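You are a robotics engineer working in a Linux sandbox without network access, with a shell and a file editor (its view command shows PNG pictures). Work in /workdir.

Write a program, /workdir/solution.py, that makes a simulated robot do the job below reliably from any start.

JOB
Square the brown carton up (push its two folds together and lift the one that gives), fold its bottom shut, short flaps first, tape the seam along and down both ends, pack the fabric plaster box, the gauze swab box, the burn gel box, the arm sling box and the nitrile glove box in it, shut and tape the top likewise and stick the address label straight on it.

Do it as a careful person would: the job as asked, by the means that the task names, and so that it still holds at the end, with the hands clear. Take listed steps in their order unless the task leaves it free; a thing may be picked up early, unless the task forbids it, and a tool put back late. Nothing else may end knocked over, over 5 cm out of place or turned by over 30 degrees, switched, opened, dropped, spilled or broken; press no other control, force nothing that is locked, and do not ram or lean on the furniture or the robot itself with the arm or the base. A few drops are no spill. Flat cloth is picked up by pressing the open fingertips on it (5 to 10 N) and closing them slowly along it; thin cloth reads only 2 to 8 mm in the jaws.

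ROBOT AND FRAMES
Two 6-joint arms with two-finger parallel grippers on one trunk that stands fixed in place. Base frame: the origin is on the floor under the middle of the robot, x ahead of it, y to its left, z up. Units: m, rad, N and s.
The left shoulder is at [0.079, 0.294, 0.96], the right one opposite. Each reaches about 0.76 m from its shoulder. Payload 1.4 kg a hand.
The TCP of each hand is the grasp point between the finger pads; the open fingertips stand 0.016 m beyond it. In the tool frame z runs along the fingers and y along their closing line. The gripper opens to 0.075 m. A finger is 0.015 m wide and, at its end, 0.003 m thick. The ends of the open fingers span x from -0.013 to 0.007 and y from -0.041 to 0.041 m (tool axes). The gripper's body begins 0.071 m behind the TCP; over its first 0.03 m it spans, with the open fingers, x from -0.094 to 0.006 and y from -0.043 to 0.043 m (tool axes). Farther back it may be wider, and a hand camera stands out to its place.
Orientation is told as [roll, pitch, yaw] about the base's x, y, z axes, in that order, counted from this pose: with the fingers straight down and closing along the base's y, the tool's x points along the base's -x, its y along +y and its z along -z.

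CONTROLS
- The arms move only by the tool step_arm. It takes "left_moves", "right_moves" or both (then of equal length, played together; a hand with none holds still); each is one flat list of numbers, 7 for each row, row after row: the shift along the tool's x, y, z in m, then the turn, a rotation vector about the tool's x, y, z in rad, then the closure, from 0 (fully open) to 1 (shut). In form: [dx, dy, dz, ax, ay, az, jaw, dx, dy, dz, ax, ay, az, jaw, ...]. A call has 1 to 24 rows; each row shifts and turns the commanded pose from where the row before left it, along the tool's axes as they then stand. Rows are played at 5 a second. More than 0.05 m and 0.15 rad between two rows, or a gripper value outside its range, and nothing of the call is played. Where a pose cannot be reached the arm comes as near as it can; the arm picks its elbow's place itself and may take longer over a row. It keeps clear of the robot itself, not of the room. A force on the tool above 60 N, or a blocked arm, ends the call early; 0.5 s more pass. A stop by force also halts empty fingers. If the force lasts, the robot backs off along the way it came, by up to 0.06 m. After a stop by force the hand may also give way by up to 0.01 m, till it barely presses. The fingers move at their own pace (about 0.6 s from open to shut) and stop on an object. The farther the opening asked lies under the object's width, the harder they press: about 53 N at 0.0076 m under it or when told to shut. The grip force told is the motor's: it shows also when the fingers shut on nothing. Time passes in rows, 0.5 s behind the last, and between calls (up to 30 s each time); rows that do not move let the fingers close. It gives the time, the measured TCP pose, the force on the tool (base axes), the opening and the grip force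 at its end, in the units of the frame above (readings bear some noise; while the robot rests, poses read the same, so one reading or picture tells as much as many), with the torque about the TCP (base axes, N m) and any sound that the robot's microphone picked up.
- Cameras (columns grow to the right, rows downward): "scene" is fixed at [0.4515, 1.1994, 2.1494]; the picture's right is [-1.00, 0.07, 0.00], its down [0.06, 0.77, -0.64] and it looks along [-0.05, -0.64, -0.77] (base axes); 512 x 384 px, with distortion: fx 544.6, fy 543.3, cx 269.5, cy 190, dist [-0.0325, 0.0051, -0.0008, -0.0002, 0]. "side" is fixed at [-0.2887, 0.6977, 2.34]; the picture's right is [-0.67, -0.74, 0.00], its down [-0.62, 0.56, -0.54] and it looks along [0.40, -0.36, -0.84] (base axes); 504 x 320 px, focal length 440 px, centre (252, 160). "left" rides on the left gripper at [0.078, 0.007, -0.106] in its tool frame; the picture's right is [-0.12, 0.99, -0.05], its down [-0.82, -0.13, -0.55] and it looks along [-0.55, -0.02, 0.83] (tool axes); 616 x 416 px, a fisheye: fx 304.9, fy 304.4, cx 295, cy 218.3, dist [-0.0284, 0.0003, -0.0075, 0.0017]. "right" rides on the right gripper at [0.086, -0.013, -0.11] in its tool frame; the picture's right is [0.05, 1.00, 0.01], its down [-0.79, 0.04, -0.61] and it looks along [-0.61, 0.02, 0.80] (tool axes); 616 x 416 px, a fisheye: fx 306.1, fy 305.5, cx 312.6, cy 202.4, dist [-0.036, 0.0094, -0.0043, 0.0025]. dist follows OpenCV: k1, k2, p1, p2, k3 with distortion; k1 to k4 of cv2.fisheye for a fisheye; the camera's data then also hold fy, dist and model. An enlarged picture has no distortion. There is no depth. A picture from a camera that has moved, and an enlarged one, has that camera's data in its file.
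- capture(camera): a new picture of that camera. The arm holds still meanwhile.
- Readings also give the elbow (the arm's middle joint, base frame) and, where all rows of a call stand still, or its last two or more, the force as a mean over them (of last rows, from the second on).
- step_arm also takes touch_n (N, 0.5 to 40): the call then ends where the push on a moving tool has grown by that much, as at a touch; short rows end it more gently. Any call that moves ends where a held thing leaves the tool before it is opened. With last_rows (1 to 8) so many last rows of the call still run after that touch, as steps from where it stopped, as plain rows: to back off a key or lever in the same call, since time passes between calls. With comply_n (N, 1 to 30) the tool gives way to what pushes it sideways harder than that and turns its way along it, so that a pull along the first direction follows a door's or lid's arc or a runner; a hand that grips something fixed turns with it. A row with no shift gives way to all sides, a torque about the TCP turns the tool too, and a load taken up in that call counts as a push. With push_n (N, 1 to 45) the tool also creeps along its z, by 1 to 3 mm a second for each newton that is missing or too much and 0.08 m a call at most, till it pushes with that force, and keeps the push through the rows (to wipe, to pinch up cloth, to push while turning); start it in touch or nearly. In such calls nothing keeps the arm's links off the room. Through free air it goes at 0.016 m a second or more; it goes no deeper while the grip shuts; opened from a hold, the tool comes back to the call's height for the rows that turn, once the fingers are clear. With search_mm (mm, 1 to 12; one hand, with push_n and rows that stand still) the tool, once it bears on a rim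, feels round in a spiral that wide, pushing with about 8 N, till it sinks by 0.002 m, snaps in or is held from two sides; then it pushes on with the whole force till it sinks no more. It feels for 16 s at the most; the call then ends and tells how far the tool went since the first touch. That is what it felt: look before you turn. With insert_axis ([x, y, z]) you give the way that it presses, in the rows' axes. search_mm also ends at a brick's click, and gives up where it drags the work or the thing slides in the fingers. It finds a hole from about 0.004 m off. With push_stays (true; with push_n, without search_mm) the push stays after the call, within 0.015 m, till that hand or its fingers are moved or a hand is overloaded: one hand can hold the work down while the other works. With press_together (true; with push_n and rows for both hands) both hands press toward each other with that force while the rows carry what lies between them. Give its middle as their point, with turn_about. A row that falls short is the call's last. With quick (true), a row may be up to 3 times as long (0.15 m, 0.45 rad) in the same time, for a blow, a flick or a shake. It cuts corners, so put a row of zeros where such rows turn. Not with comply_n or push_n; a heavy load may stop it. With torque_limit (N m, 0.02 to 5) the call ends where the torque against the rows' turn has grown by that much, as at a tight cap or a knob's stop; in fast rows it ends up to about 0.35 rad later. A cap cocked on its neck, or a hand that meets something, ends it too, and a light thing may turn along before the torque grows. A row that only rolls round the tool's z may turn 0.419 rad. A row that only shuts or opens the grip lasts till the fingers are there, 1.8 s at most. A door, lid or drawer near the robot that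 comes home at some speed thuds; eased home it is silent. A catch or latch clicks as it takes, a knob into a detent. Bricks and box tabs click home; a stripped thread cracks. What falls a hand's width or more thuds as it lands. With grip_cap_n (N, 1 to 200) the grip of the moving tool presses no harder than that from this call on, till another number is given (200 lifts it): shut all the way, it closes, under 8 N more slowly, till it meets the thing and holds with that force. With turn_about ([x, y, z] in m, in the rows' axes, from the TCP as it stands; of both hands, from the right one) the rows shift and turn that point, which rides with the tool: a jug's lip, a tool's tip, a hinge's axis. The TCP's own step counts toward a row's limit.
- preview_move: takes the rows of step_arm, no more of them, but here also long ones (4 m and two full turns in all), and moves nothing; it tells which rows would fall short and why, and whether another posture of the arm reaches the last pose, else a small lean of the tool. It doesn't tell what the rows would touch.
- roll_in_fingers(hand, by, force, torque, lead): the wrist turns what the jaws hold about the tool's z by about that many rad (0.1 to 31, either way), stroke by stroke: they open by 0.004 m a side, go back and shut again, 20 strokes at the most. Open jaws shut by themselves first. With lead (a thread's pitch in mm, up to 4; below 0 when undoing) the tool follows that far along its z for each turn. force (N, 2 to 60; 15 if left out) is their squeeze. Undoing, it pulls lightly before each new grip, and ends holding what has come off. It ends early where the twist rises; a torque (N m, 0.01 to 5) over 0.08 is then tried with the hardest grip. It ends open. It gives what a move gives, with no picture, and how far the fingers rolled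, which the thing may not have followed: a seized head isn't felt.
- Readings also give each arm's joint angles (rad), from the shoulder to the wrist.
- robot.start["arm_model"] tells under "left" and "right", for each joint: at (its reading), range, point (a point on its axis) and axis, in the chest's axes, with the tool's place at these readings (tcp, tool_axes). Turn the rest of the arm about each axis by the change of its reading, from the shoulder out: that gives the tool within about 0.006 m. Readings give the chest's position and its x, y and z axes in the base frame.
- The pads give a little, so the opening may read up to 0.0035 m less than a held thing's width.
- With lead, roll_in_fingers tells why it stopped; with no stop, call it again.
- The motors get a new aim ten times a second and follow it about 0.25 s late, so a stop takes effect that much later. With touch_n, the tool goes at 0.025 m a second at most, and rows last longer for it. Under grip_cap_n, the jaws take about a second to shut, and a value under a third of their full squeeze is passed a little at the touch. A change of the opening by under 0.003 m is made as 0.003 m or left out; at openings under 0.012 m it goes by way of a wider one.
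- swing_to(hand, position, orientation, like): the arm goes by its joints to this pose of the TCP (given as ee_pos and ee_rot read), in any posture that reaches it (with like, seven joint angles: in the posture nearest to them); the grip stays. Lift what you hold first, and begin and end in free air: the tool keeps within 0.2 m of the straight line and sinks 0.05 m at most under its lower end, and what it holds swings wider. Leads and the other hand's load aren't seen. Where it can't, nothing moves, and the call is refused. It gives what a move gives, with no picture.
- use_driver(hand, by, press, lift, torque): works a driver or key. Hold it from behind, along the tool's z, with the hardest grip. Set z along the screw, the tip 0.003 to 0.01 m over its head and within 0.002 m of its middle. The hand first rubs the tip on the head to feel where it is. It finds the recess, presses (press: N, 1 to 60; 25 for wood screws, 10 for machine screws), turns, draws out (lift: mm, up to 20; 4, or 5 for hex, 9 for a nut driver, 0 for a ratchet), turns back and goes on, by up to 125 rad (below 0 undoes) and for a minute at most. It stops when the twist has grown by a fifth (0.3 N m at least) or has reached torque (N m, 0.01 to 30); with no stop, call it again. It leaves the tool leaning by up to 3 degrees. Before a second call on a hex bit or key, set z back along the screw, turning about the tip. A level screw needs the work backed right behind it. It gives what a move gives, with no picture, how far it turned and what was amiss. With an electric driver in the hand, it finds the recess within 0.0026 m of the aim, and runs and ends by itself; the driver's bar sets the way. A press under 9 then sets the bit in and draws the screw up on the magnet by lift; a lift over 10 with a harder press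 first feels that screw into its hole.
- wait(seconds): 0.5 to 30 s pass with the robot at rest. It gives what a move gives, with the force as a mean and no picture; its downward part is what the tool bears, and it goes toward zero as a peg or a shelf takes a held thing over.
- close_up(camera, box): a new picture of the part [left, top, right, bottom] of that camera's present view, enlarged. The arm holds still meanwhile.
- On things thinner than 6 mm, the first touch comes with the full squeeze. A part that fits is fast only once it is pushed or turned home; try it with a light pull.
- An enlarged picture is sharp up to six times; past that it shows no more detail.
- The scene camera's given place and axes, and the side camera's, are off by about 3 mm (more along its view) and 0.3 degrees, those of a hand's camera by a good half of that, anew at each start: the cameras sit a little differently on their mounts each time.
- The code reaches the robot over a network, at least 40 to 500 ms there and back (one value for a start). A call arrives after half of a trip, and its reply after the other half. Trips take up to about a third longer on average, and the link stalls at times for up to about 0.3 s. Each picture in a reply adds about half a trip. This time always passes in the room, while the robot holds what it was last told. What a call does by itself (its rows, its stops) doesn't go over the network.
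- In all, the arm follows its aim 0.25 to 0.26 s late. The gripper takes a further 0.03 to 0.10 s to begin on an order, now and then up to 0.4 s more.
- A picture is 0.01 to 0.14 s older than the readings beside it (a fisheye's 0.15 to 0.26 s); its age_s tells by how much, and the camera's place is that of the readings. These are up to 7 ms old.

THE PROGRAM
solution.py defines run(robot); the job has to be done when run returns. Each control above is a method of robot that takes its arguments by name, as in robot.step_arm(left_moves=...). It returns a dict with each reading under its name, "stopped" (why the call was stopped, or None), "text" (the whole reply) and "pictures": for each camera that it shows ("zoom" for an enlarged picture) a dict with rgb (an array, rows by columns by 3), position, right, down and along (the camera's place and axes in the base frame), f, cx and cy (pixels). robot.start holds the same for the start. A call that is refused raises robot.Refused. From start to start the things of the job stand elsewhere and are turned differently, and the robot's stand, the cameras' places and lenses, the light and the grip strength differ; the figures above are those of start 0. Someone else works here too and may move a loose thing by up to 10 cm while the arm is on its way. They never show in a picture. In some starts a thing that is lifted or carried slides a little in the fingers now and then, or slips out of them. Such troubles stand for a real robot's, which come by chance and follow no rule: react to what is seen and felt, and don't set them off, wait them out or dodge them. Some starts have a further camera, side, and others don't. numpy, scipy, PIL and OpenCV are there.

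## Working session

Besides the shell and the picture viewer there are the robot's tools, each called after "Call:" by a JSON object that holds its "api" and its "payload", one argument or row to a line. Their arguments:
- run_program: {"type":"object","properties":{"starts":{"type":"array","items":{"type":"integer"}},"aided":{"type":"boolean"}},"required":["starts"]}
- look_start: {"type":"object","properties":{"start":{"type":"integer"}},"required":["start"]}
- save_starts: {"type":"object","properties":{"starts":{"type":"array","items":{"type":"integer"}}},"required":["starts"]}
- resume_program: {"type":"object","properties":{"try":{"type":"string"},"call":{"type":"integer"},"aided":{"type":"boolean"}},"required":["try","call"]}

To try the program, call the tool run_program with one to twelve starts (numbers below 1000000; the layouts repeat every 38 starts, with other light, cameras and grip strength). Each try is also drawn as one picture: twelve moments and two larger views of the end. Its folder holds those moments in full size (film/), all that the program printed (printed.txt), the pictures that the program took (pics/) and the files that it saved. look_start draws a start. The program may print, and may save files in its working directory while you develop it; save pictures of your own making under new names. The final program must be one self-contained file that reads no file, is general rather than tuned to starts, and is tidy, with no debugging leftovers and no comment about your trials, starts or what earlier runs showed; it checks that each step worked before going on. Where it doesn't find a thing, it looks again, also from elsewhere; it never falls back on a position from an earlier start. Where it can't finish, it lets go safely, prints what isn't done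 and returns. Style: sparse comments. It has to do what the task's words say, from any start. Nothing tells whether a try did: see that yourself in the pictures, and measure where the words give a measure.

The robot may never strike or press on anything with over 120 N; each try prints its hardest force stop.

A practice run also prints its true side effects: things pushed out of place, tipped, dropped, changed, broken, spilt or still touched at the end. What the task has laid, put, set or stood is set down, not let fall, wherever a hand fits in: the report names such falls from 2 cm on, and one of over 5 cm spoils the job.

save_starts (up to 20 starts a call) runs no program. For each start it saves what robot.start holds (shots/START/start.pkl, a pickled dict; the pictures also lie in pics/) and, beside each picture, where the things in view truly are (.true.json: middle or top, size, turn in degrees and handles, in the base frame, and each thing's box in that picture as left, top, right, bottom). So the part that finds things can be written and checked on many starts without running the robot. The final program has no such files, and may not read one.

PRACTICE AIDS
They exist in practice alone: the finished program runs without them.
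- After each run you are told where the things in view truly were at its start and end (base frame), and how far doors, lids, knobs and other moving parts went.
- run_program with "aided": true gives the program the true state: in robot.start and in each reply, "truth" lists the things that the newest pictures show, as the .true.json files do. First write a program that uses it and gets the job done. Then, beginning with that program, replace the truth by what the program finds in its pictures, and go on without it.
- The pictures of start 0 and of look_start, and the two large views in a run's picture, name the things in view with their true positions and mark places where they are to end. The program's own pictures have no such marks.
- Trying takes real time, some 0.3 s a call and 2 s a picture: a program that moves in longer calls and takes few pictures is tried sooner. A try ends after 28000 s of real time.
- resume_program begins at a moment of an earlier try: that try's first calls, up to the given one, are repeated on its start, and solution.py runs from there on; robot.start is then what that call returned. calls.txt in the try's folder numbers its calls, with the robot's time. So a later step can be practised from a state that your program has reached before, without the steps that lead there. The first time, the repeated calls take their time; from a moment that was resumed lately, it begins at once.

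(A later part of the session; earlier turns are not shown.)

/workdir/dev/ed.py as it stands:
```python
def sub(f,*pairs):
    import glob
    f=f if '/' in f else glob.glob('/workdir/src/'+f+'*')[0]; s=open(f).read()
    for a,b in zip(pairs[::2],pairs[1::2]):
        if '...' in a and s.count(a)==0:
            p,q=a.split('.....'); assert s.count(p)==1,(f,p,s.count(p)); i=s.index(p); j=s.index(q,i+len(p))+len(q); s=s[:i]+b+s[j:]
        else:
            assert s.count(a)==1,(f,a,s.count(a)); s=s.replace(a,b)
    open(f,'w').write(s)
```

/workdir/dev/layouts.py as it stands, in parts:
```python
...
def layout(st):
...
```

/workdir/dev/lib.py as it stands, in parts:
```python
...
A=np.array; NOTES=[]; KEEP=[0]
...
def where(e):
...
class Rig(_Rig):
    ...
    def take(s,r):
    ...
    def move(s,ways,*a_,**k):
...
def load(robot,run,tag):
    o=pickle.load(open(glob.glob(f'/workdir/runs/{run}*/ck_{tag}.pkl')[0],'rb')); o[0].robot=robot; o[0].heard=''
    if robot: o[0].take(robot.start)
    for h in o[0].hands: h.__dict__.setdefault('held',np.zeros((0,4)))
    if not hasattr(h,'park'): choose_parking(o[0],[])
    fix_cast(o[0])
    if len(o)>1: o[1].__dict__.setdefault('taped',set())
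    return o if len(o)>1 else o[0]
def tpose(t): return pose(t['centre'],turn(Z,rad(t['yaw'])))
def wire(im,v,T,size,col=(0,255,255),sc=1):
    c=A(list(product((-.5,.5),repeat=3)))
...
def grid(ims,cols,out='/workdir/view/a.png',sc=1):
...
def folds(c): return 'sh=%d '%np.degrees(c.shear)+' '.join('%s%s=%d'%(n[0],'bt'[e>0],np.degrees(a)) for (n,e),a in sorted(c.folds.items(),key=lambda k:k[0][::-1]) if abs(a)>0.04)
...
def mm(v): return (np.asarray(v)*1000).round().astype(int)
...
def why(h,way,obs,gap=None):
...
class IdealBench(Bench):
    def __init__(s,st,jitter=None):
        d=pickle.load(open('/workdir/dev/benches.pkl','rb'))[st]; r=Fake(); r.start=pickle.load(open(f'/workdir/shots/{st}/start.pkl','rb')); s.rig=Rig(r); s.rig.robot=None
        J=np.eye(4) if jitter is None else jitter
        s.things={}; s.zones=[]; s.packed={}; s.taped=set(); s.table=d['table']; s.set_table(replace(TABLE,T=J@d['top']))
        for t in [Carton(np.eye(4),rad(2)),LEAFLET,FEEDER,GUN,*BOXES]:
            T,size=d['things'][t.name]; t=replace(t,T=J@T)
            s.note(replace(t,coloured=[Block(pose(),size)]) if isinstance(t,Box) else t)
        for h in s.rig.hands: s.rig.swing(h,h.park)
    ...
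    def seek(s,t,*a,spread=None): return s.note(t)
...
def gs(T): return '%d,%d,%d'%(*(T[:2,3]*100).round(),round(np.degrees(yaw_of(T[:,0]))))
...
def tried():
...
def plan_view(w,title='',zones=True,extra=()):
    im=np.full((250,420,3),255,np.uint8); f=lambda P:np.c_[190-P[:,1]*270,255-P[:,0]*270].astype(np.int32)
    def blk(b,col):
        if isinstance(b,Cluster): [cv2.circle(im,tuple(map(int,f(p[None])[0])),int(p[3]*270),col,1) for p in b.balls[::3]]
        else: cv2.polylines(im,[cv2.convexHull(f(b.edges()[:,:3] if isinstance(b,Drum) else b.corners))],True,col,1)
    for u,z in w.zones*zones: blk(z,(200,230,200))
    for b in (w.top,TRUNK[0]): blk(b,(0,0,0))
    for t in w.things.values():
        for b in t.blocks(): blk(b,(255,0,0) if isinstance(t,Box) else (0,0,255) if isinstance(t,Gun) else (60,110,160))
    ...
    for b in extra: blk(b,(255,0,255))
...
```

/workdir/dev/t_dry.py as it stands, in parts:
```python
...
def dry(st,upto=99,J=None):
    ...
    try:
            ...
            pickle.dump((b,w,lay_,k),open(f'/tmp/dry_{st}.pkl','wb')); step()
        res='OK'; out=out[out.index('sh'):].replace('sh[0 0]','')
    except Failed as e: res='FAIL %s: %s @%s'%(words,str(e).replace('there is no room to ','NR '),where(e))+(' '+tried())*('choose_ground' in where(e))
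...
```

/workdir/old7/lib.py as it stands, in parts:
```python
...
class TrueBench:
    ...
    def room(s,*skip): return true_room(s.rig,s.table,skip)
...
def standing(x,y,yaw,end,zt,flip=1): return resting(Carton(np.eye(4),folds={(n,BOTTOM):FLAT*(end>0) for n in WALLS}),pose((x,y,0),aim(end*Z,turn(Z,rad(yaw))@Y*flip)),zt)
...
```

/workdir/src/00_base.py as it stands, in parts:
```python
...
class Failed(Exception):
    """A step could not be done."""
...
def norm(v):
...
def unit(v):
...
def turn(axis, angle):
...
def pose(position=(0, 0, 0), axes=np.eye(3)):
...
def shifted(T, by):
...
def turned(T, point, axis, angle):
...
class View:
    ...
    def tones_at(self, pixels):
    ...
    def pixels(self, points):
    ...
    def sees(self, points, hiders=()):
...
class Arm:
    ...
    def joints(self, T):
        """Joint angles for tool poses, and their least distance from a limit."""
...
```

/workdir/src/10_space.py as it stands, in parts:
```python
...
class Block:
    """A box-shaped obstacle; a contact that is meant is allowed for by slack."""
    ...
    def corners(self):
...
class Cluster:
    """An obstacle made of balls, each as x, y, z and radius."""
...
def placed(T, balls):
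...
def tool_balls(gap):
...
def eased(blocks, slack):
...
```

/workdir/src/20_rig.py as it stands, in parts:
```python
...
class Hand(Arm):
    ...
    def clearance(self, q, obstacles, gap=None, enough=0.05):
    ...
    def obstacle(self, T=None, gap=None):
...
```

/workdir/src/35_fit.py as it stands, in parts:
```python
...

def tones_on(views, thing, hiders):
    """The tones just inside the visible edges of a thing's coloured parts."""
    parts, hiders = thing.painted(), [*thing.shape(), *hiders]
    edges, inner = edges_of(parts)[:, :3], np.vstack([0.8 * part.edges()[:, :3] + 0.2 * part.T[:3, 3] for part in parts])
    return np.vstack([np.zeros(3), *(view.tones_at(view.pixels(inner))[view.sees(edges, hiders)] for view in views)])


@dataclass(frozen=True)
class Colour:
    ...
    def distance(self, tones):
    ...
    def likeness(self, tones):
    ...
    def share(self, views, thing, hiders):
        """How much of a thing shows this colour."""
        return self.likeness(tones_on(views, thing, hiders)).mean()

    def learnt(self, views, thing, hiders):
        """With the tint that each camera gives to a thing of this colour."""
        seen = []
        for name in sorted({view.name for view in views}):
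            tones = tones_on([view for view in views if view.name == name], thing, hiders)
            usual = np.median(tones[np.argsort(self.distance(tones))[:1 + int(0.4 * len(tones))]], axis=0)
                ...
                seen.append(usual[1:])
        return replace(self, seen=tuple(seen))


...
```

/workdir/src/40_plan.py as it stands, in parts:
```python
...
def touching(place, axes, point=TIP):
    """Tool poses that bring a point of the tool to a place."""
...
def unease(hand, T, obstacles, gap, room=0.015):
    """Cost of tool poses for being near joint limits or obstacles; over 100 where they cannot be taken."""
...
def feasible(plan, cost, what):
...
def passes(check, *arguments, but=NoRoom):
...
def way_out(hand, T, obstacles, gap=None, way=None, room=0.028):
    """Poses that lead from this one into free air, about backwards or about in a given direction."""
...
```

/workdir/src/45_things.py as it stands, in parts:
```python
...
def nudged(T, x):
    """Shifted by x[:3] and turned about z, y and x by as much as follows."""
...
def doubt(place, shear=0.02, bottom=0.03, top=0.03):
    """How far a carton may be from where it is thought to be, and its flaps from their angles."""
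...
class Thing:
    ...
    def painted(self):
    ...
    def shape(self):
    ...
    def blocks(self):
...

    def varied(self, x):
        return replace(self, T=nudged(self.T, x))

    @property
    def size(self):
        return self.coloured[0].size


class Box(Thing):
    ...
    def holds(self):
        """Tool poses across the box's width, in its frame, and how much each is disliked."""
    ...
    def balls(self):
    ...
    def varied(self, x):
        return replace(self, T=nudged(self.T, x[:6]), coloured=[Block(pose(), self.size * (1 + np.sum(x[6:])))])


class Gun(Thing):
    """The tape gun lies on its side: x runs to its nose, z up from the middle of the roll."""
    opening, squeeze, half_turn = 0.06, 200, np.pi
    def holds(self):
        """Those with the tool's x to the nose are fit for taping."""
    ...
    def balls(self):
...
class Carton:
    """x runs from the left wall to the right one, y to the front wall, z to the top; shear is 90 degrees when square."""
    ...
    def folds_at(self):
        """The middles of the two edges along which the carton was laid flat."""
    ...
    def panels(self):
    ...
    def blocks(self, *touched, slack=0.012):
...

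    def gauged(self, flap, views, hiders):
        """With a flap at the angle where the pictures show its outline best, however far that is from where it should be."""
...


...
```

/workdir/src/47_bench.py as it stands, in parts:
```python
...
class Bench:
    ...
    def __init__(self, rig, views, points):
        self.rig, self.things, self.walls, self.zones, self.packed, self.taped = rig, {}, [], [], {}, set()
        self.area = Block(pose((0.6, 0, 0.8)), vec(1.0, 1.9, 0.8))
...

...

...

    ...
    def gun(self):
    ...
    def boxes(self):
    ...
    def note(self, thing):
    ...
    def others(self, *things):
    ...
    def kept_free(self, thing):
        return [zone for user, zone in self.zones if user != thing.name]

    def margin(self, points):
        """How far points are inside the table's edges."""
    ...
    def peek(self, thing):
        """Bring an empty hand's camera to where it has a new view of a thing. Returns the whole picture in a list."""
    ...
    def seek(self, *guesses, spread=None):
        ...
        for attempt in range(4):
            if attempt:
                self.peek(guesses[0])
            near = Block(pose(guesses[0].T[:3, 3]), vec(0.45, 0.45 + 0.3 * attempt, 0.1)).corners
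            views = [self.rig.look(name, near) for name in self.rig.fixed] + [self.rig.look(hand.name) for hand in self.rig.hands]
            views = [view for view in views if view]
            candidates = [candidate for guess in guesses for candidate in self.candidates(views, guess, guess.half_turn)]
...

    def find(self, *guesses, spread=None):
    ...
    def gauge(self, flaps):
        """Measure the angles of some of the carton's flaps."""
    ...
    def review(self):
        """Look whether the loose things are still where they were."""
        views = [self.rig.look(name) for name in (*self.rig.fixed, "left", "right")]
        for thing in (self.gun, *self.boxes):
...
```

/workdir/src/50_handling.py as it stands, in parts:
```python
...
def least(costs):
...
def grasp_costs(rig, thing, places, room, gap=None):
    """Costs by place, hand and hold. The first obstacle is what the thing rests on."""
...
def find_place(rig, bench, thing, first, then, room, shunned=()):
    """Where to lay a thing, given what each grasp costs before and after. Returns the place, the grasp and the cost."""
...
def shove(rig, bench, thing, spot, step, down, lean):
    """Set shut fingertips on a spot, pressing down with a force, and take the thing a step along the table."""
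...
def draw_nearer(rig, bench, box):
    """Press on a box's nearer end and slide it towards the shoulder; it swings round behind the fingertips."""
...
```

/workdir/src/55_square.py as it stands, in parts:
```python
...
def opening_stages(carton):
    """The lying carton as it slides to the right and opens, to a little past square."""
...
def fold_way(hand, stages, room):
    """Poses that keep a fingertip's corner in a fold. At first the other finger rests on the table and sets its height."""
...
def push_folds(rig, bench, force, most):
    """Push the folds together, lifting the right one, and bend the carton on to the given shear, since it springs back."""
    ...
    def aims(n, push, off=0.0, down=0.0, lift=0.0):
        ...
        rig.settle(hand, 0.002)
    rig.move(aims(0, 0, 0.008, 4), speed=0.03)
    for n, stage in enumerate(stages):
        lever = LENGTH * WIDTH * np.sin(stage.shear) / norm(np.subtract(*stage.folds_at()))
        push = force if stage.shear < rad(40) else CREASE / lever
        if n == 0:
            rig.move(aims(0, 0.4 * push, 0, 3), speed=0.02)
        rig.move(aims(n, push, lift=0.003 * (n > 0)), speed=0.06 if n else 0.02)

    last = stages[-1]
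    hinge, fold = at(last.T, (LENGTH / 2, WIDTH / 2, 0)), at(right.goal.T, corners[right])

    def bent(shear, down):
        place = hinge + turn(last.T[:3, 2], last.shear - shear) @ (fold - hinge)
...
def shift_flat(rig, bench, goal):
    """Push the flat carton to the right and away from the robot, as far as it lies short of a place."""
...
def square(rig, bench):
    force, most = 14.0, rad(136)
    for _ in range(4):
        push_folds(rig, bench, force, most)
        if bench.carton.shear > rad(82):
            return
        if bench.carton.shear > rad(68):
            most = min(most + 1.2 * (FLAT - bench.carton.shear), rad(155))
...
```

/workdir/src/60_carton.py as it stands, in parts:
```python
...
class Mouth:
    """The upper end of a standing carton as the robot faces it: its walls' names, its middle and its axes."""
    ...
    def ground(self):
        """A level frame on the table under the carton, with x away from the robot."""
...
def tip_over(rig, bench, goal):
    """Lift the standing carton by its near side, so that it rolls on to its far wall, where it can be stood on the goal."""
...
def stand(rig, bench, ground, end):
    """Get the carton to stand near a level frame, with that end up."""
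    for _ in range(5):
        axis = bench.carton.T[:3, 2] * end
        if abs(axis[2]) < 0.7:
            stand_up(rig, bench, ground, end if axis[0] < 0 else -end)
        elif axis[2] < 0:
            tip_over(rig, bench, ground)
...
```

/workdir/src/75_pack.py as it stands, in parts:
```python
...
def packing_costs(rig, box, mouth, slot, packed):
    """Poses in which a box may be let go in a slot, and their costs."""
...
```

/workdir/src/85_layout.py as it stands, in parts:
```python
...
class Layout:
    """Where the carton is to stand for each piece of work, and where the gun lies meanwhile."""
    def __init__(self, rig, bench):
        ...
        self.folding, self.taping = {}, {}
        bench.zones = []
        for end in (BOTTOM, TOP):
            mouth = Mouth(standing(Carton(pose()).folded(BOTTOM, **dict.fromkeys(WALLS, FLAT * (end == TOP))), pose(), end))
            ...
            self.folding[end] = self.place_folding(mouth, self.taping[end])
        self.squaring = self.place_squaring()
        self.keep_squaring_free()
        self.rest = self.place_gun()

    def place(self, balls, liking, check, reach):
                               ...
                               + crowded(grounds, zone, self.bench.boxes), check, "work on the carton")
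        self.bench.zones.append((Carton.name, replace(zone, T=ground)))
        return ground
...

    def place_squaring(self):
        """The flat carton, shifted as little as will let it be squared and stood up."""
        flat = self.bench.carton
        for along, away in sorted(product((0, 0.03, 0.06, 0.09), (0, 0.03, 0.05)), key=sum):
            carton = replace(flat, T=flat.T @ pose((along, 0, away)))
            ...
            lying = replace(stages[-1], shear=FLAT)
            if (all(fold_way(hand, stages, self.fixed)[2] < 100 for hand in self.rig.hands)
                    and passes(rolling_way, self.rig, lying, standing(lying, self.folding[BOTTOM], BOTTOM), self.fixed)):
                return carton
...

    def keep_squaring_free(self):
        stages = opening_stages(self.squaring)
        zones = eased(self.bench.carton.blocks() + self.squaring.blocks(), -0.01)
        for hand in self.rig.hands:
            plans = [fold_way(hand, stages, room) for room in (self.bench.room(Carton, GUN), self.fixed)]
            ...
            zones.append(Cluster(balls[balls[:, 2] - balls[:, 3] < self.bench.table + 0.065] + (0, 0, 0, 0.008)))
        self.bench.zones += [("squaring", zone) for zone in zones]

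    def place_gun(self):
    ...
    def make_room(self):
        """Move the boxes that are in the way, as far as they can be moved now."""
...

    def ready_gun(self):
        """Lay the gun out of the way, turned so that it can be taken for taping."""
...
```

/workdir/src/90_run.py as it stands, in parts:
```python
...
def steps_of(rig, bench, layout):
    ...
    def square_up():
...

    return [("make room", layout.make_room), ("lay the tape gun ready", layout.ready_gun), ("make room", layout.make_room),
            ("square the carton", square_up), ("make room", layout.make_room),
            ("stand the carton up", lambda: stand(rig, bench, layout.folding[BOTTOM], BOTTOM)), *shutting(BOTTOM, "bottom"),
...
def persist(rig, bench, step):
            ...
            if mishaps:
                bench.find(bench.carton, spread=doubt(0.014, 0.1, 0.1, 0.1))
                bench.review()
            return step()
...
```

```bash
cd /workdir && cat > dev/t1.py <<'EOF'
from ed import sub
sub('35', '''def tones_on(views, thing, hiders):.....for view in views)])
''', '''def tones_on(views, thing, hiders):
    """For each of a thing's coloured parts, the tones just inside its visible edges."""
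    out, hiders = [], [*thing.shape(), *hiders]
    for part in thing.painted():
        edges = part.edges()[:, :3]
        out.append(np.vstack([view.tones_at(view.pixels(0.8 * edges + 0.2 * part.T[:3, 3]))[view.sees(edges, hiders)] for view in views]))
    return out
''', '''        """How much of a thing shows this colour."""
        return self.likeness(tones_on(views, thing, hiders)).mean()
''', '''        """How much of a thing shows this colour, judged by its poorer parts."""
        shares = [self.likeness(tones).mean() for tones in views and tones_on(views, thing, hiders) if len(tones) > 8]
        return np.percentile(shares or [0], 30, method="lower")
''', "tones = tones_on([view for view in views if view.name == name], thing, hiders)", "tones = np.vstack([np.zeros(3), *tones_on([view for view in views if view.name == name], thing, hiders)])")
EOF
dev/py t1.py; cat > dev/t2.py <<'EOF'
from lib import *
for d in glob.glob('/workdir/runs/096*'):
    for l in open(d+'/log.txt'):
        if ' gauze' in l[:16] or ' label ' in l[:16] or ' addre' in l[:16]:
            vs,g,sp,oth,f=pickle.load(open(d+'/fit/%s.pkl'%l.split()[0],'rb'))
            print(d[-3:],l.split()[:3],*['%s %s'%(v.name[:2],np.percentile(t,[30,70],axis=0).T.round(2).ravel()) for v in vs for t in tones_on([v],f,oth) if len(t)][:1])
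EOF
dev/py t2.py
```

```text
t98 ['89', 'SEE', 'gauze'] si [ 4.21  4.27 -0.02  0.03  0.13  0.16]
t98 ['98', 'SEE', 'gauze'] si [ 4.19  4.54 -0.07 -0.03  0.11  0.15]
t95 ['70', 'SEE', 'gauze'] le [ 4.49  4.77 -0.08 -0.03 -0.01  0.03]
t95 ['78', 'SEE', 'gauze'] le [ 4.47  4.56 -0.03 -0.02 -0.02 -0.01]
t76 ['539', 'SEE', 'gauze'] si [ 4.46  5.39 -0.12 -0.   -0.03  0.04]
t76 ['550', 'SEE', 'gauze'] si [ 4.44  4.65 -0.09 -0.03 -0.02  0.01]
t76 ['564', 'SEE', 'gauze'] le [ 4.67  4.92 -0.07 -0.04 -0.09 -0.07]
t76 ['574', 'SEE', 'gauze'] le [ 4.32  4.39 -0.06 -0.04 -0.09 -0.06]
109 ['70', 'SEE', 'gauze'] si [ 4.42  4.72 -0.04 -0.03 -0.04 -0.02]
109 ['79', 'MISS', 'gauze'] si [ 4.54  4.75 -0.1  -0.04 -0.04  0.02]
```

```bash
cd /workdir && python3 dev/up.py view/a.png 0.7 4 runs/096_start98/fit/89.jpg:0,0,360,300 runs/096_start95/fit/70.jpg:0,0,360,300 runs/096_start76/fit/550.jpg:0,0,360,300 runs/096_start109/fit/79.jpg:0,0,360,300
```

```text
(no output)
```

View /workdir/view/a.png

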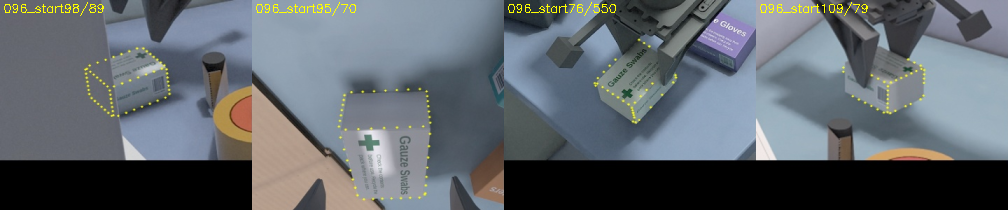

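```bash
cd /workdir && cat > dev/t1.py <<'EOF'
from ed import sub
sub('35', '"""With the tint that each camera gives to a thing of this colour."""', '"""With the tint that each camera gives to a thing of this colour, which may later lie in the shade."""',
 "return replace(self, seen=tuple(seen))", "return replace(self, seen=tuple(seen), bright=min(self.bright, 4.5))")
sub('55', '''    rig.move(aims(0, 0, 0.008, 4), speed=0.03)
.....        rig.move(aims(n, push, lift=0.003 * (n > 0)), speed=0.06 if n else 0.02)
''', '''    rig.move(aims(0, 0, 0.008, 4), speed=0.03)
    rig.move({left: aims(0, 1, -0.014, 4)[left], right: aims(0, 1.5, 0.008, 2.5)[right]}, speed=0.02)
    slid = np.clip((at(left.T, corners[left]) - stages[0].folds_at()[0]) @ along, 0, 0.015)
    stages = opening_stages(bench.note(replace(bench.carton, T=shifted(bench.carton.T, slid * along))))
    for n, stage in enumerate(stages):
        lever = LENGTH * WIDTH * np.sin(stage.shear) / norm(np.subtract(*stage.folds_at()))
        push = force if stage.shear < rad(40) else CREASE / lever
        for share, down in ((0.3, 3.5), (0.6, 2), (1, 0))[2 * (n > 0):]:
            rig.move(aims(n, share * push, 0, down, 0.003 * (n > 0)), speed=0.06)
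            if (right.miss - left.miss) @ along > (0.07 if n else 0.012 + 0.025 * share):
                raise Failed("a finger slipped off a fold")
''', '''    """Push the flat carton to the right.....2 * (not overhangs), 0.5)
''', '''    """Push the flat carton along and across, to a place."""
    for axis, half in ((0, (LENGTH + WIDTH) / 2), (2, LONG_PIVOT + FLAP)):
        carton = bench.carton
        step = carton.T[:3, axis] * ((goal - carton.T[:3, 3]) @ carton.T[:3, axis])
        if norm(step) > 0.015:
            spot = carton.folds_at().mean(axis=0) - (half + 0.012) * unit(step)
            overhangs = bench.margin(spot) < 0.01
            shove(rig, bench, carton, vec(*spot[:2], bench.table + 0.004 * overhangs), step + 0.008 * unit(step), 2 * (not overhangs), 0.5)
''')
sub('85', '''        self.squaring = self.place_squaring()
        self.keep_squaring_free()
''', '''        self.keep_squaring_free(self.place_squaring(self.fixed))
''', "    def place_squaring(self):", "    def place_squaring(self, room):",
"sorted(product((0, 0.03, 0.06, 0.09), (0, 0.03, 0.05)), key=sum):", "sorted(product((0, 0.03, 0.06, 0.09, -0.04, -0.08), (0, 0.03, 0.05, 0.08, -0.04)), key=lambda by: norm(vec(*by) - 0.01)):",
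"fold_way(hand, stages, self.fixed)[2]", "fold_way(hand, stages, room)[2]", "BOTTOM), self.fixed)):", "BOTTOM), room)):",
'''    def keep_squaring_free(self):
        stages = opening_stages(self.squaring)
        zones = eased(self.bench.carton.blocks() + self.squaring.blocks(), -0.01)
''', '''    def keep_squaring_free(self, flat):
        stages = opening_stages(flat)
        zones = eased(self.bench.carton.blocks() + flat.blocks(), -0.01)
''', '''        self.bench.zones += [("squaring", zone) for zone in zones]
''', '''        self.bench.zones["squaring"] = zones
''', "        bench.zones = []\n        for end", "        bench.zones = {Carton.name: []}\n        for end",
"self.bench.zones.append((Carton.name, replace(zone, T=ground)))", "self.bench.zones[Carton.name].append(replace(zone, T=ground))",
'''        bench.zones += [(GUN.name, block).....vec(0.08, 0.11, 0.05))))
''', '''        bench.zones[GUN.name] = eased(replace(gun, T=place).blocks(), -0.012) + [Block(place @ pose((-0.05, -0.017, 0)), vec(0.08, 0.11, 0.05))]
''', "        bench.zones = []\n        for _", "        bench.zones = {}\n        for _",
'''    def ready_gun(self):''', '''    def square_up(self):
        rig, bench = self.rig, self.bench
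        if bench.carton.shear < rad(10):
            flat = self.place_squaring(self.fixed + bench.gun.blocks())
            self.keep_squaring_free(flat)
            self.make_room()
            shift_flat(rig, bench, flat.T[:3, 3])
        square(rig, bench)
        del bench.zones["squaring"]

    def ready_gun(self):''')
sub('55', '''    for _ in range(4):
        push_folds(rig, bench, force, most)
        if bench.carton.shear > rad(82):
            return
''', '''    for _ in range(5):
        if bench.carton.shear > rad(82):
            return
        push_folds(rig, bench, force, most)
''')
sub('47', "= rig, {}, [], [], {}, set()", "= rig, {}, [], {}, {}, set()", "[zone for user, zone in self.zones if user != thing.name]", "[zone for user, zones in self.zones.items() if user != thing.name for zone in zones]",
'''            if attempt:
                self.peek(guesses[0])
''', '''            if attempt:
                self.peek(guesses[0])
            if attempt == 1:
                guesses += tuple(guesses[0].postures())
''', '''        """Look whether the loose things are still where they were."""
''', '''        """Look how the carton is now, and whether the other loose things are still where they were."""
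        carton, spread = self.carton, doubt(0.014, 0.1, 0.1, 0.1)
        upper = list(product(WALLS, [TOP if carton.T[2, 2] > 0 else BOTTOM])) * (abs(carton.T[2, 2]) > 0.7)
        self.find(carton, replace(carton, folds={**carton.folds, **dict.fromkeys(upper, 0)}), spread=spread)
        if upper:
            self.gauge(upper)
''')
sub('45', '''    def varied(self, x):
        return replace(self, T=nudged(self.T, x))
''', '''    def varied(self, x):
        return replace(self, T=nudged(self.T, x))

    def postures(self):
        """How else it may lie after a mishap."""
        return []
''', '''self.size * (1 + np.sum(x[6:])))])
''', '''self.size * (1 + np.sum(x[6:])))])

    def postures(self):
        return [replace(self, coloured=[Block(pose(), self.size[[0, 2, 1]])])]
''', '''    def gauged(self''', '''    def postures(self):
        if self.shear < rad(80):
            return [replace(self, shear=shear) for shear in rad([2, 15, 35, 60, 85])]
        return [replace(self, T=self.T @ pose(axes=turn(X, angle))) for angle in (FLAT, -FLAT)]

    def gauged(self''')
sub('90', '''    def square_up():.....if user != "squaring"]

''', '', ''' ("make room", layout.make_room),
            ("square the carton", square_up),''', '''
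            ("square the carton", layout.square_up),''', '''                bench.find(bench.carton, spread=doubt(0.014, 0.1, 0.1, 0.1))
''', '')
sub('./lib.py', "for u,z in w.zones*zones: blk", "for z in sum(w.zones.values(),[])*zones: blk", "s.zones=[]", "s.zones={}",
"    if len(o)>1: o[1].__dict__.setdefault('taped',set())\n", "    if len(o)>1:\n        o[1].__dict__.setdefault('taped',set()); z=o[1].zones\n        if isinstance(z,list): o[1].zones={u:[b for a,b in z if a==u] for u,_ in z}\n")
EOF
dev/py t1.py; sed -i 's/\* (abs(carton.T\[2, 2\]) > 0.7)/* int(abs(carton.T[2, 2]) > 0.7)/' src/47_bench.py; time dev/py t_dry.py '[30,5,22,0]'
```

```text
"""
Traceback (most recent call last):
  File "/workdir/dev/t_dry.py", line 6, in dry
    bring_within_reach(b,w); lay_=Layout(b,w); out=' '.join(g(T) for T in (lay_.folding[-1],lay_.taping[-1],lay_.folding[1],lay_.taping[1],lay_.rest))+' sh%s'%mm((inv(w.carton.T)@lay_.squaring.T)[[0,2],3])
AttributeError: 'Layout' object has no attribute 'squaring'
"""
The above exception was the direct cause of the following exception:
Traceback (most recent call last):
  File "/workdir/dev/t_dry.py", line 14, in <module>
    with Pool(2) as p: p.starmap(dry,[(st,int(sys.argv[2]) if len(sys.argv)>2 else 99) for st in eval(sys.argv[1])],1)
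AttributeError: 'Layout' object has no attribute 'squaring'
real	0m28.386s
user	0m54.087s
sys	0m0.818s
```

```bash
cd /workdir && sed -i "s/+' sh%s'%mm.*$//; s/out=out\[out.index('sh'):\].replace('sh\[0 0\]','')/out=''/" dev/t_dry.py && (dev/py t_dry.py 'range(38)' > /tmp/dry.txt &) ; sleep 575; cat /tmp/dry.txt
```

```text
0 44,0,35 44,0,60 46,-5,30 46,-9,45 57,-40,45 FAIL pack the boxes: NR move the burn gel box @put_aside:107<fetch:118<bring:124<pack_one:39 273 37s limit r take:49 J4 -0.03
1  OK 588 52s
2 46,-5,25 44,-6,55 43,-16,15 46,-14,45 47,-47,45 FAIL pack the boxes: NR lay down the arm sling box @bring:124<pack_one:39 330 43s
3  OK 578 65s
5  OK 610 74s
4 38,-3,35 38,-14,60 38,-11,25 41,-16,35 32,-42,-75 FAIL turn the carton over: NR turn the carton over @choose_ground:75<tip_over:136<stand:209 clasp_way:95 x59 [40,-11,25 38,-11,40 36,-8,15] clasp_ways:101 x1 [35,-19,5] 271 114s
6  OK 560 52s
7  OK 604 63s
9  FAIL layout: NR tape the carton @place_taping:53<place_taping:53<place_taping:53<__init__:20 2 11s
8 52,-5,20 49,-5,55 52,-3,25 49,-3,55 52,-42,60 FAIL pack the boxes: NR lay down the gauze swab box @bring:124<pack_one:39 329 39s
10 48,3,30 48,5,60 51,-3,30 52,-3,55 47,-30,-60 FAIL pack the boxes: NR lay down the nitrile glove box @bring:124<pack_one:39 322 39s
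11 41,-14,15 41,-9,50 41,-8,30 41,-9,40 34,-55,45 FAIL pack the boxes: NR move the arm sling box @put_aside:107<fetch:118<bring:124<pack_one:39 348 71s
12 38,0,40 40,-11,65 43,-16,10 43,-17,40 32,-37,-75 FAIL turn the carton over: NR turn the carton over @choose_ground:75<tip_over:136<stand:209 clasp_way:95 x58 [46,-16,10 43,-14,20 44,-9,10] clasp_ways:101 x2 [35,-17,10 38,-17,-10] 265 110s
13  OK 566 70s
15 49,2,30 49,2,60 52,-3,25 51,-1,60 57,-30,60 FAIL pack the boxes: NR lay down the gauze swab box @bring:124<pack_one:39 345 52s
16 44,-5,30 43,-1,60 43,-3,35 44,-6,45 37,-32,-75 FAIL stand the carton up: the right arm finds no free way @travel:155<hover:176<stand_up:170<stand:207 49 32s
14  OK 590 97s
18 48,3,30 46,0,60 49,-1,30 48,-5,55 62,-32,15 FAIL tape the bottom: NR move the tape gun @put_aside:107<fetch:118<lay_strip:168<tape_seam:195 147 37s
```

```bash
sleep 578; wc -l /tmp/dry.txt
```

```text
34 /tmp/dry.txt
```

```bash
for i in $(seq 57); do pgrep -f t_dry.py >/dev/null || break; sleep 10; done; tail -n +17 /tmp/dry.txt | cut -c1-200
```

```text
14  OK 590 97s
18 48,3,30 46,0,60 49,-1,30 48,-5,55 62,-32,15 FAIL tape the bottom: NR move the tape gun @put_aside:107<fetch:118<lay_strip:168<tape_seam:195 147 37s
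17 40,-9,25 38,-14,60 40,-13,20 41,-11,35 39,-47,60 FAIL turn the carton over: NR turn the carton over @choose_ground:75<tip_over:136<stand:209 clasp_way:95 x58 [40,-13,20 40,-14,5 40,-11,35] rolling_
19 33,-13,25 35,-16,55 36,-8,30 40,-9,30 32,-47,45 FAIL turn the carton over: NR turn the carton over @choose_ground:75<tip_over:136<stand:209 clasp_way:95 x60 [36,-8,30 38,-8,15 38,-3,30] 239 94s
20  OK 598 67s
21 36,-8,30 38,-14,40 38,-9,20 40,-13,30 37,-47,30 FAIL pack the boxes: NR reach the gauze swab box @shove:74<draw_nearer:91<put_aside:105<fetch:118<bring:124<pack_one:39 329 56s
22  OK 557 65s limit r take:49 J4 -0.03
23  OK 589 77s limit r take:49 J4 -0.04 limit r take:49 J4 -0.05
24  OK 613 67s
25  OK 543 64s
26 46,7,35 49,0,60 46,5,40 49,0,60 47,-25,-60 FAIL pack the boxes: NR reach the arm sling box @shove:74<draw_nearer:91<put_aside:105<fetch:118<bring:124<pack_one:39 375 84s
27  OK 566 78s
28  OK 537 64s
29  OK 615 82s
30 35,-11,25 38,-14,60 40,-8,25 41,-19,40 34,-50,30 FAIL turn the carton over: NR turn the carton over @choose_ground:75<tip_over:136<stand:209 clasp_way:95 x60 [40,-8,25 38,-8,10 40,-6,40] 222 94s
31 48,3,30 48,0,60 48,5,35 49,-5,55 49,-37,-90 FAIL pack the boxes: NR lay down the fabric plaster box @bring:124<pack_one:39 332 53s
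32  OK 542 67s
33  OK 549 69s
35 52,-5,20 51,0,55 52,-1,25 52,-1,55 57,-32,60 FAIL pack the boxes: NR move the burn gel box @put_aside:107<fetch:118<bring:124<pack_one:39 279 63s
34  OK 586 76s
36  OK 564 56s
37  OK 623 81s limit r take:49 J4 -0.03
```

```bash
cd /workdir && cat > dev/t2.py <<'EOF'
from lib import *
import lib
def cw(hand, stages, spot, room):
    name=max(("left", "right"), key=lambda wall: stages[0].wall(wall)[0][1, 1] * hand.side); out=[]
    for stage in stages:
        wall = stage.panels()[name]; p=-wall.T[:3, 1]
        axes = LEVEL_AXES[LEVEL_AXES[:, :, 2] @ p > 0.4]
        corners = np.where(axes.mT @ p > 0, (0.007, 0.003, 0.016), (-0.008, -0.003, 0.016))
        T = touching(at(wall.T, (stage.T[:3, :3] @ spot) @ wall.T[:3, :3] * (1, 0, 1) + CARD / 2 * Y), axes, corners)
        m=hand.joints(T)[1].max()
        T = T[(hand.joints(T)[1] > 0.05) & (hand.joints(shifted(T, -0.015 * p))[1] > 0.03)]; n1=len(T)
        T = T[clearance(placed(T, tool_balls(0)), [wall]) > -0.0005]
        obs=room + TRUNK + stage.blocks(*WALLS)
        c=unease(hand,T,obs,0) if len(T) else A([1e5]); out.append('%.2f/%d/%d/%.0f'%(m,n1,len(T),c.min()))
        if 100<c.min()<1e5: why(hand,[T[hand.clearance(hand.joints(T)[0],obs,0).argmax()]],obs,0); print('  nroom',len(room))
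    print(hand.name,*out)
    if hand.side<0: raise Failed('x')
lib.clasp_way=cw
for st in (30,4,12,17,19):
    b,w,lay,k=pickle.load(open(f'/tmp/dry_{st}.pkl','rb')); print(st,gs(Mouth(w.carton).ground()))
    try: tip_over(b,w,lay.folding[TOP])
    except Failed: pass
EOF
dev/py t2.py
```

```text
30 38,-14,60
left 0.56/374/331/0 0.61/467/420/0 0.63/560/503/0 0.59/725/651/0 0.52/716/639/0 0.49/407/367/0 0.47/271/237/0
right 0.12/3/0/100000 0.11/2/0/100000 0.12/2/0/100000 0.20/82/69/1 0.36/132/115/0 0.49/160/145/0 0.51/156/144/0
4 38,-14,60
left 0.57/383/338/0 0.60/472/424/0 0.65/573/514/0 0.63/744/669/0 0.59/757/671/0 0.56/486/433/0 0.50/333/286/0
right 0.11/3/0/100000 0.09/0/0/100000 0.07/0/0/100000 0.17/62/55/1 0.28/106/94/0 0.41/143/127/0 0.43/140/126/0
12 40,-11,65
left 0.50/308/284/0 0.56/407/372/0 0.63/538/493/0 0.65/772/682/0 0.72/696/656/0 0.67/548/518/0 0.60/465/440/0
right 0.01/0/0/100000 -0.05/0/0/100000 0.17/10/8/1 0.18/73/64/1 0.48/170/140/0 0.54/206/185/0 0.53/186/170/0
17 38,-14,60
left 0.55/345/307/0 0.59/439/393/0 0.64/544/481/0 0.63/713/643/0 0.61/694/621/0 0.57/424/386/0 0.51/302/266/0
right z[ 0.1  1.  -0.2] J4:0.12 o9/b107:-19
  nroom 17
right 0.14/4/1/122 0.11/2/0/100000 0.07/0/0/100000 0.16/52/47/1 0.36/128/112/0 0.44/147/134/0 0.45/146/137/0
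19 35,-16,55
left 0.51/339/306/0 0.59/453/400/0 0.62/533/481/0 0.57/669/607/0 0.50/678/587/0 0.44/366/318/0 0.40/251/207/0
right 0.05/0/0/100000 0.04/0/0/100000 0.19/16/13/1 0.16/56/50/1 0.33/131/113/0 0.45/161/143/0 0.47/158/140/0
```

```bash
cd /workdir && cat > dev/t2.py <<'EOF'
from lib import *
ims=[]
for st in (2,8,10,15,31,0,11,35,21,26,18,16):
    b,w,lay,k=pickle.load(open(f'/tmp/dry_{st}.pkl','rb')); m=Mouth(w.carton); ims.append(plan_view(w,st,False))
    if st in (18,16): continue
    print(st,gs(m.ground()),list(w.packed),*['%s first %.0f %s'%(x.name[:3],grasp_costs(b,x,x.T,w.room(x)).min(),[packing_costs(b,x,m,s,w.packed.values())[1].min((0,2)).round().tolist() for s in [s for s in QUARTERS if s not in w.packed] or [ON_TOP]]) for x in w.boxes])
grid(ims,3)
EOF
dev/py t2.py
```

```text
2 43,-16,15 [(1, 1), (-1, -1), (-1, 1)] arm first 0 [[106.0, 108.0]] fab first 0 [[106.0, 109.0]]
8 53,-3,25 [(1, 1), (-1, -1), (-1, 1)] arm first 0 [[106.0, 111.0]] gau first 1 [[106.0, 108.0]]
10 51,-3,30 [(1, 1), (-1, 1), (-1, -1)] nit first 1 [[106.0, 109.0]] arm first 0 [[106.0, 109.0]]
15 53,-3,25 [(-1, 1), (1, 1), (-1, -1)] fab first 2 [[106.0, 110.0]] gau first 0 [[106.0, 108.0]]
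31 48,5,35 [(1, 1), (-1, 1), (-1, -1)] arm first 0 [[105.0, 110.0]] fab first 0 [[105.0, 110.0]]
0 46,-5,30 [(-1, 1)] nit first 106 [[3.0, 107.0], [5.0, 107.0], [106.0, 3.0]] bur first 1 [[2.0, 108.0], [5.0, 108.0], [6.0, 3.0]] fab first 2 [[3.0, 109.0], [105.0, 109.0], [105.0, 3.0]] gau first 1 [[4.0, 108.0], [8.0, 7.0], [5.0, 3.0]]
11 41,-8,30 [(1, 1), (-1, 1), (-1, -1)] arm first 0 [[5.0, 109.0]] fab first 0 [[105.0, 109.0]]
35 53,-2,25 [(-1, -1)] arm first 1 [[3.0, 3.0], [106.0, 111.0], [6.0, 3.0]] bur first 4 [[2.0, 4.0], [105.0, 110.0], [7.0, 3.0]] fab first 4 [[3.0, 3.0], [106.0, 109.0], [106.0, 3.0]] gau first 0 [[3.0, 3.0], [106.0, 109.0], [105.0, 3.0]]
21 38,-10,20 [(1, 1), (-1, -1), (-1, 1), (1, -1)] gau first 108 [[1.0, 1.0]]
26 46,5,40 [(-1, 1), (-1, -1), (1, 1), (1, -1)] arm first 109 [[2.0, 3.0]]
```

View /workdir/view/a.png

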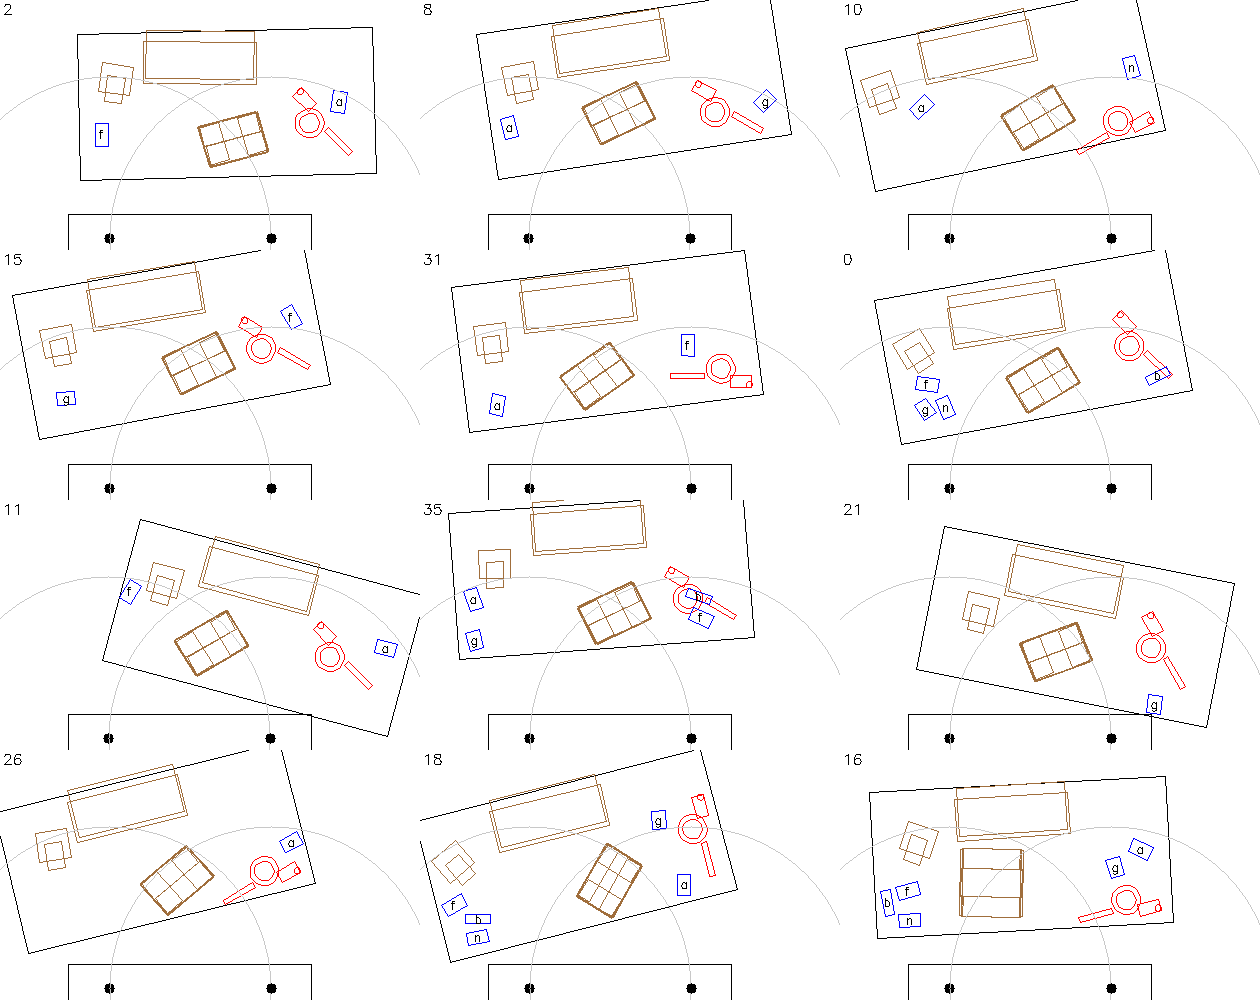

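```bash
cd /workdir && cat > dev/t1.py <<'EOF'
from lib import *
def det(b,box,mouth,slot,packed):
    places,c=packing_costs(b,box,mouth,slot,packed)
    floor = Block(pose(mouth.place(up=FLOOR - 0.01)), vec(0.3, 0.3, 0.02)); P={k:x for k,x in mouth.carton.panels().items() if k[1]!=BOTTOM}
    obs=eased([floor],.01)+eased(P.values(),.004)+eased([o.shape()[0] for o in packed],.015); names=['floor',*P,*[o.name[:3] for o in packed]]
    for hi,h in enumerate(b.hands):
        p,k=least(c[:,hi]); T=places[p]@box.holds()[0][k]; q,m=h.joints(T); B=h.balls(q,box.size[1]+.006); d=[(x.distance(B[:,:3])-B[:,3]) for x in obs]
        print(' ',h.name,'place',p,'hold',k,'m%.2f'%m,*['%s b%d %.1f'%(names[i],d[i].argmin(),d[i].min()*1000) for i in np.argsort([x.min() for x in d])[:3]])
for st in (2,8,35):
    b,w,lay,k=pickle.load(open(f'/tmp/dry_{st}.pkl','rb')); m=Mouth(w.carton); print(st,'far',m.far,'left',m.left,w.boxes[0].size,folds(w.carton)); det(b,w.boxes[0],m,(1,-1),list(w.packed.values()))
EOF
dev/py t1.py
```

```text
2 far front left left [0.078 0.051 0.029] sh=88 bb=90 fb=90 lb=90 rb=90
  left place 1 hold 53 m0.35 ('left', 1) b90 -2.4 ('back', 1) b68 1.5 back b65 4.7
  right place 1 hold 5 m0.80 ('front', 1) b107 -4.7 ('left', 1) b32 -2.0 back b35 0.9
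8 far front left left [0.077 0.05  0.029] sh=88 bb=90 fb=90 lb=90 rb=90
  left place 1 hold 90 m0.28 ('left', 1) b90 -1.0 ('back', 1) b68 1.3 back b64 4.2
  right place 1 hold 2 m0.26 right b94 -7.5 ('front', 1) b107 -6.2 back b35 -4.2
35 far front left left [0.077 0.05  0.029] sh=88 bb=90 fb=90 lb=90 rb=90
  left place 1 hold 90 m0.35 ('left', 1) b90 -1.0 ('back', 1) b68 1.3 back b64 4.2
  right place 1 hold 2 m0.22 right b94 -7.5 ('front', 1) b107 -6.1 back b35 -4.2
```

```bash
cd /workdir
cat > dev/t1.py <<'EOF'
from ed import sub
sub('75', "walls = eased([block for key, block in mouth.carton.panels().items() if key[1] != BOTTOM], 0.004)",
 "walls = [replace(block, slack=0.004 + 0.005 * (key[1] == TOP)) for key, block in mouth.carton.panels().items() if key[1] != BOTTOM]")
sub('50', '''    cost = 4 * (1 - clear / 0.04) ** 2 + 3 * norm((places - thing.T)[:, :3, 3]) + 3 * (bench.margin(balls).min(axis=1) < 0.03)
''', '''    margin = bench.margin(balls[:, balls[0, :, 2] - balls[0, :, 3] < bench.table + 0.005]).min(axis=1)
    cost = 4 * (1 - clear / 0.04) ** 2 + 3 * norm((places - thing.T)[:, :3, 3]) + 3 * (margin < 0.03)
''', "(bench.margin(balls).min(axis=1) > -0.01)", "(margin > 0)",
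'''def shove(rig, bench, thing, spot, step, down, lean):
    """Set shut fingertips on a spot, pressing down with a force, and take the thing a step along the table."""
    moved, room = replace(thing, T=shifted(thing.T, step)), bench.room(thing)
''', '''def shove(rig, bench, thing, spot, step, down, lean, outcome=None):
    """Set shut fingertips on a spot, pressing down with a force, and take the thing a step along the table."""
    moved, room = replace(thing, T=shifted(thing.T, step) if outcome is None else outcome), bench.room(thing)
''', '''def put_aside(rig, bench, thing, then):.....thing.name)), place)
''', '''def relay(rig, bench, thing, then, avoided):
    """Lay a thing on a free place that suits the next grasp."""
    first = grasp_costs(rig, thing, thing.T, bench.room(thing))
    place, grasp, cost = find_place(rig, bench, thing, first, then, bench.room(thing) + avoided)
    lay(rig, bench, take(rig, bench, thing, feasible(grasp, cost, "move the " + thing.name)), place)


def free_up(rig, bench, box):
    """Move a neighbour that keeps the hands from a box, or else draw the box out."""
    for other in (*bench.boxes, bench.gun):
        costs = grasp_costs(rig, box, box.T, bench.room(box, other))
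        hand, hold = least(costs)
        needed = rig.hands[hand].obstacle(box.T @ box.holds()[0][hold], OPEN_WIDTH)
        if costs.min() < 100 and passes(relay, rig, bench, other, 0, bench.kept_free(other) + [low_part(needed, bench)]):
            return
    draw_nearer(rig, bench, box)


def low_part(cluster, bench):
    return Cluster(cluster.balls[cluster.balls[:, 2] - cluster.balls[:, 3] < bench.table + 0.065] + (0, 0, 0, 0.008))


def put_aside(rig, bench, thing, then):
    """Get a thing out of the way and fit for the next grasp, if need be by passing it to the other hand."""
    first = grasp_costs(rig, thing, thing.T, bench.room(thing)).min(axis=1, keepdims=True)
    if first.min() > 100 and isinstance(thing, Box):
        free_up(rig, bench, thing)
    elif not passes(relay, rig, bench, thing, then, bench.kept_free(thing)):
        relay(rig, bench, thing, 1e4 * (first < 100), [])
''')
sub('60', '''def rolling_way(''', '''def swivel(rig, bench):
    """Push the standing carton's left end away, so that its right end comes round to the right hand."""
    mouth = Mouth(bench.carton)
    shove(rig, bench, mouth.carton, mouth.place(0.085, -HALF_WIDTH - 0.014, -0.04), 0.075 * turn(Z, -0.15) @ mouth.out, 0, 0.9,
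          turned(mouth.carton.T, mouth.place(-0.1), Z, -0.33))


def rolling_way(''', '''        elif axis[2] < 0:
            tip_over(rig, bench, ground)
        elif passes(check_flaps, rig, Mouth(bench.carton), bench.room(Carton)):
            return
''', '''        elif axis[2] > 0 and passes(check_flaps, rig, Mouth(bench.carton), bench.room(Carton)):
            return
        elif not passes(clasp_way, rig.right, [replace(bench.carton, T=nudged(bench.carton.T, (0, 0, 0, 0.1)))], near_side(bench.carton), []):
            swivel(rig, bench)
        elif axis[2] < 0:
            tip_over(rig, bench, ground)
''', "    for _ in range(5):\n        axis", "    for _ in range(8):\n        axis",
'''def tip_over(''', '''def near_side(carton):
    return -0.055 * Mouth(carton).out @ carton.T[:3, :3]


def tip_over(''', '''    carton, start = mouth.carton, mouth.ground()
    spot = -0.055 * mouth.out @ carton.T[:3, :3]
''', '''    carton, start, spot = mouth.carton, mouth.ground(), near_side(mouth.carton)
''')
sub('85', '''            balls = np.vstack(placed(np.array(way), tool_balls(gap))).....0.008)))
''', '''            zones.append(low_part(Cluster(np.vstack(placed(np.array(way), tool_balls(gap)))), self.bench))
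''', "        self.rest = self.place_gun()\n", "        self.place_gun([box for box in bench.boxes if grasp_costs(rig, box, box.T, bench.room(box)).min() < 100])\n",
'''    def place_gun(self):
        rig, bench, gun = self.rig, self.bench, self.bench.gun
        loose = [box for box in bench.boxes if grasp_costs(rig, box, box.T, bench.room(box)).min() < 100]
''', '''    def place_gun(self, loose):
        rig, bench, gun = self.rig, self.bench, self.bench.gun
''', '''        feasible(None, cost, "turn the tape gun round")
''', '''        self.rest = feasible(place, cost, "turn the tape gun round")
''', "0.11, 0.05))]\n        return place\n", "0.11, 0.05))]\n", "for _, name in product(range(2), [box", "for _, name in product(range(3), [box",
'''        costs = grasp_costs(rig, GUN, self.rest, bench.room(GUN))
''', '''        self.make_room()
        if clearance(placed(self.rest[None], GUN.balls()), bench.others(GUN))[0] < 0.005:
            self.place_gun([])
        costs = grasp_costs(rig, GUN, self.rest, bench.room(GUN))
''')
EOF
dev/py t1.py; cat > dev/t2.py <<'EOF'
from lib import *
import lib
b,w,lay,k=pickle.load(open('/tmp/dry_16.pkl','rb'))
h,(before,*way)=rolling_way(b,w.carton,standing(w.carton,lay.folding[BOTTOM],BOTTOM),w.room(Carton))
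P=way_out(h,before,w.room()+TRUNK,.06); print(h.name,mm(before[:3,3]),mm(P[-1][:3,3]),mm(b.left.T[:3,3]),len(w.room()))
why(h,[before,P[-1]],w.room()+TRUNK+[b.left.obstacle()],.06)
w=IdealBench(9); 
try: Layout(w.rig,w)
except Failed as e: print(tried(),len(w.zones['carton']))
grid([plan_view(w,9)],1)
EOF
dev/py t2.py
```

```text
right [354 142 904] [298 137 929] [ 190  502 1020] 29
right z[ 1.  -0.  -0.2] J5:0.32 o29/b89:13 | z[ 1.  -0.  -0.2] J5:0.25 o29/b88:19
check_taping:66 x3 [38,-14,20 38,-16,20 38,-17,20] bracing_pose:56 x6 [36,-21,15 36,-19,15 35,-22,10] 2
```

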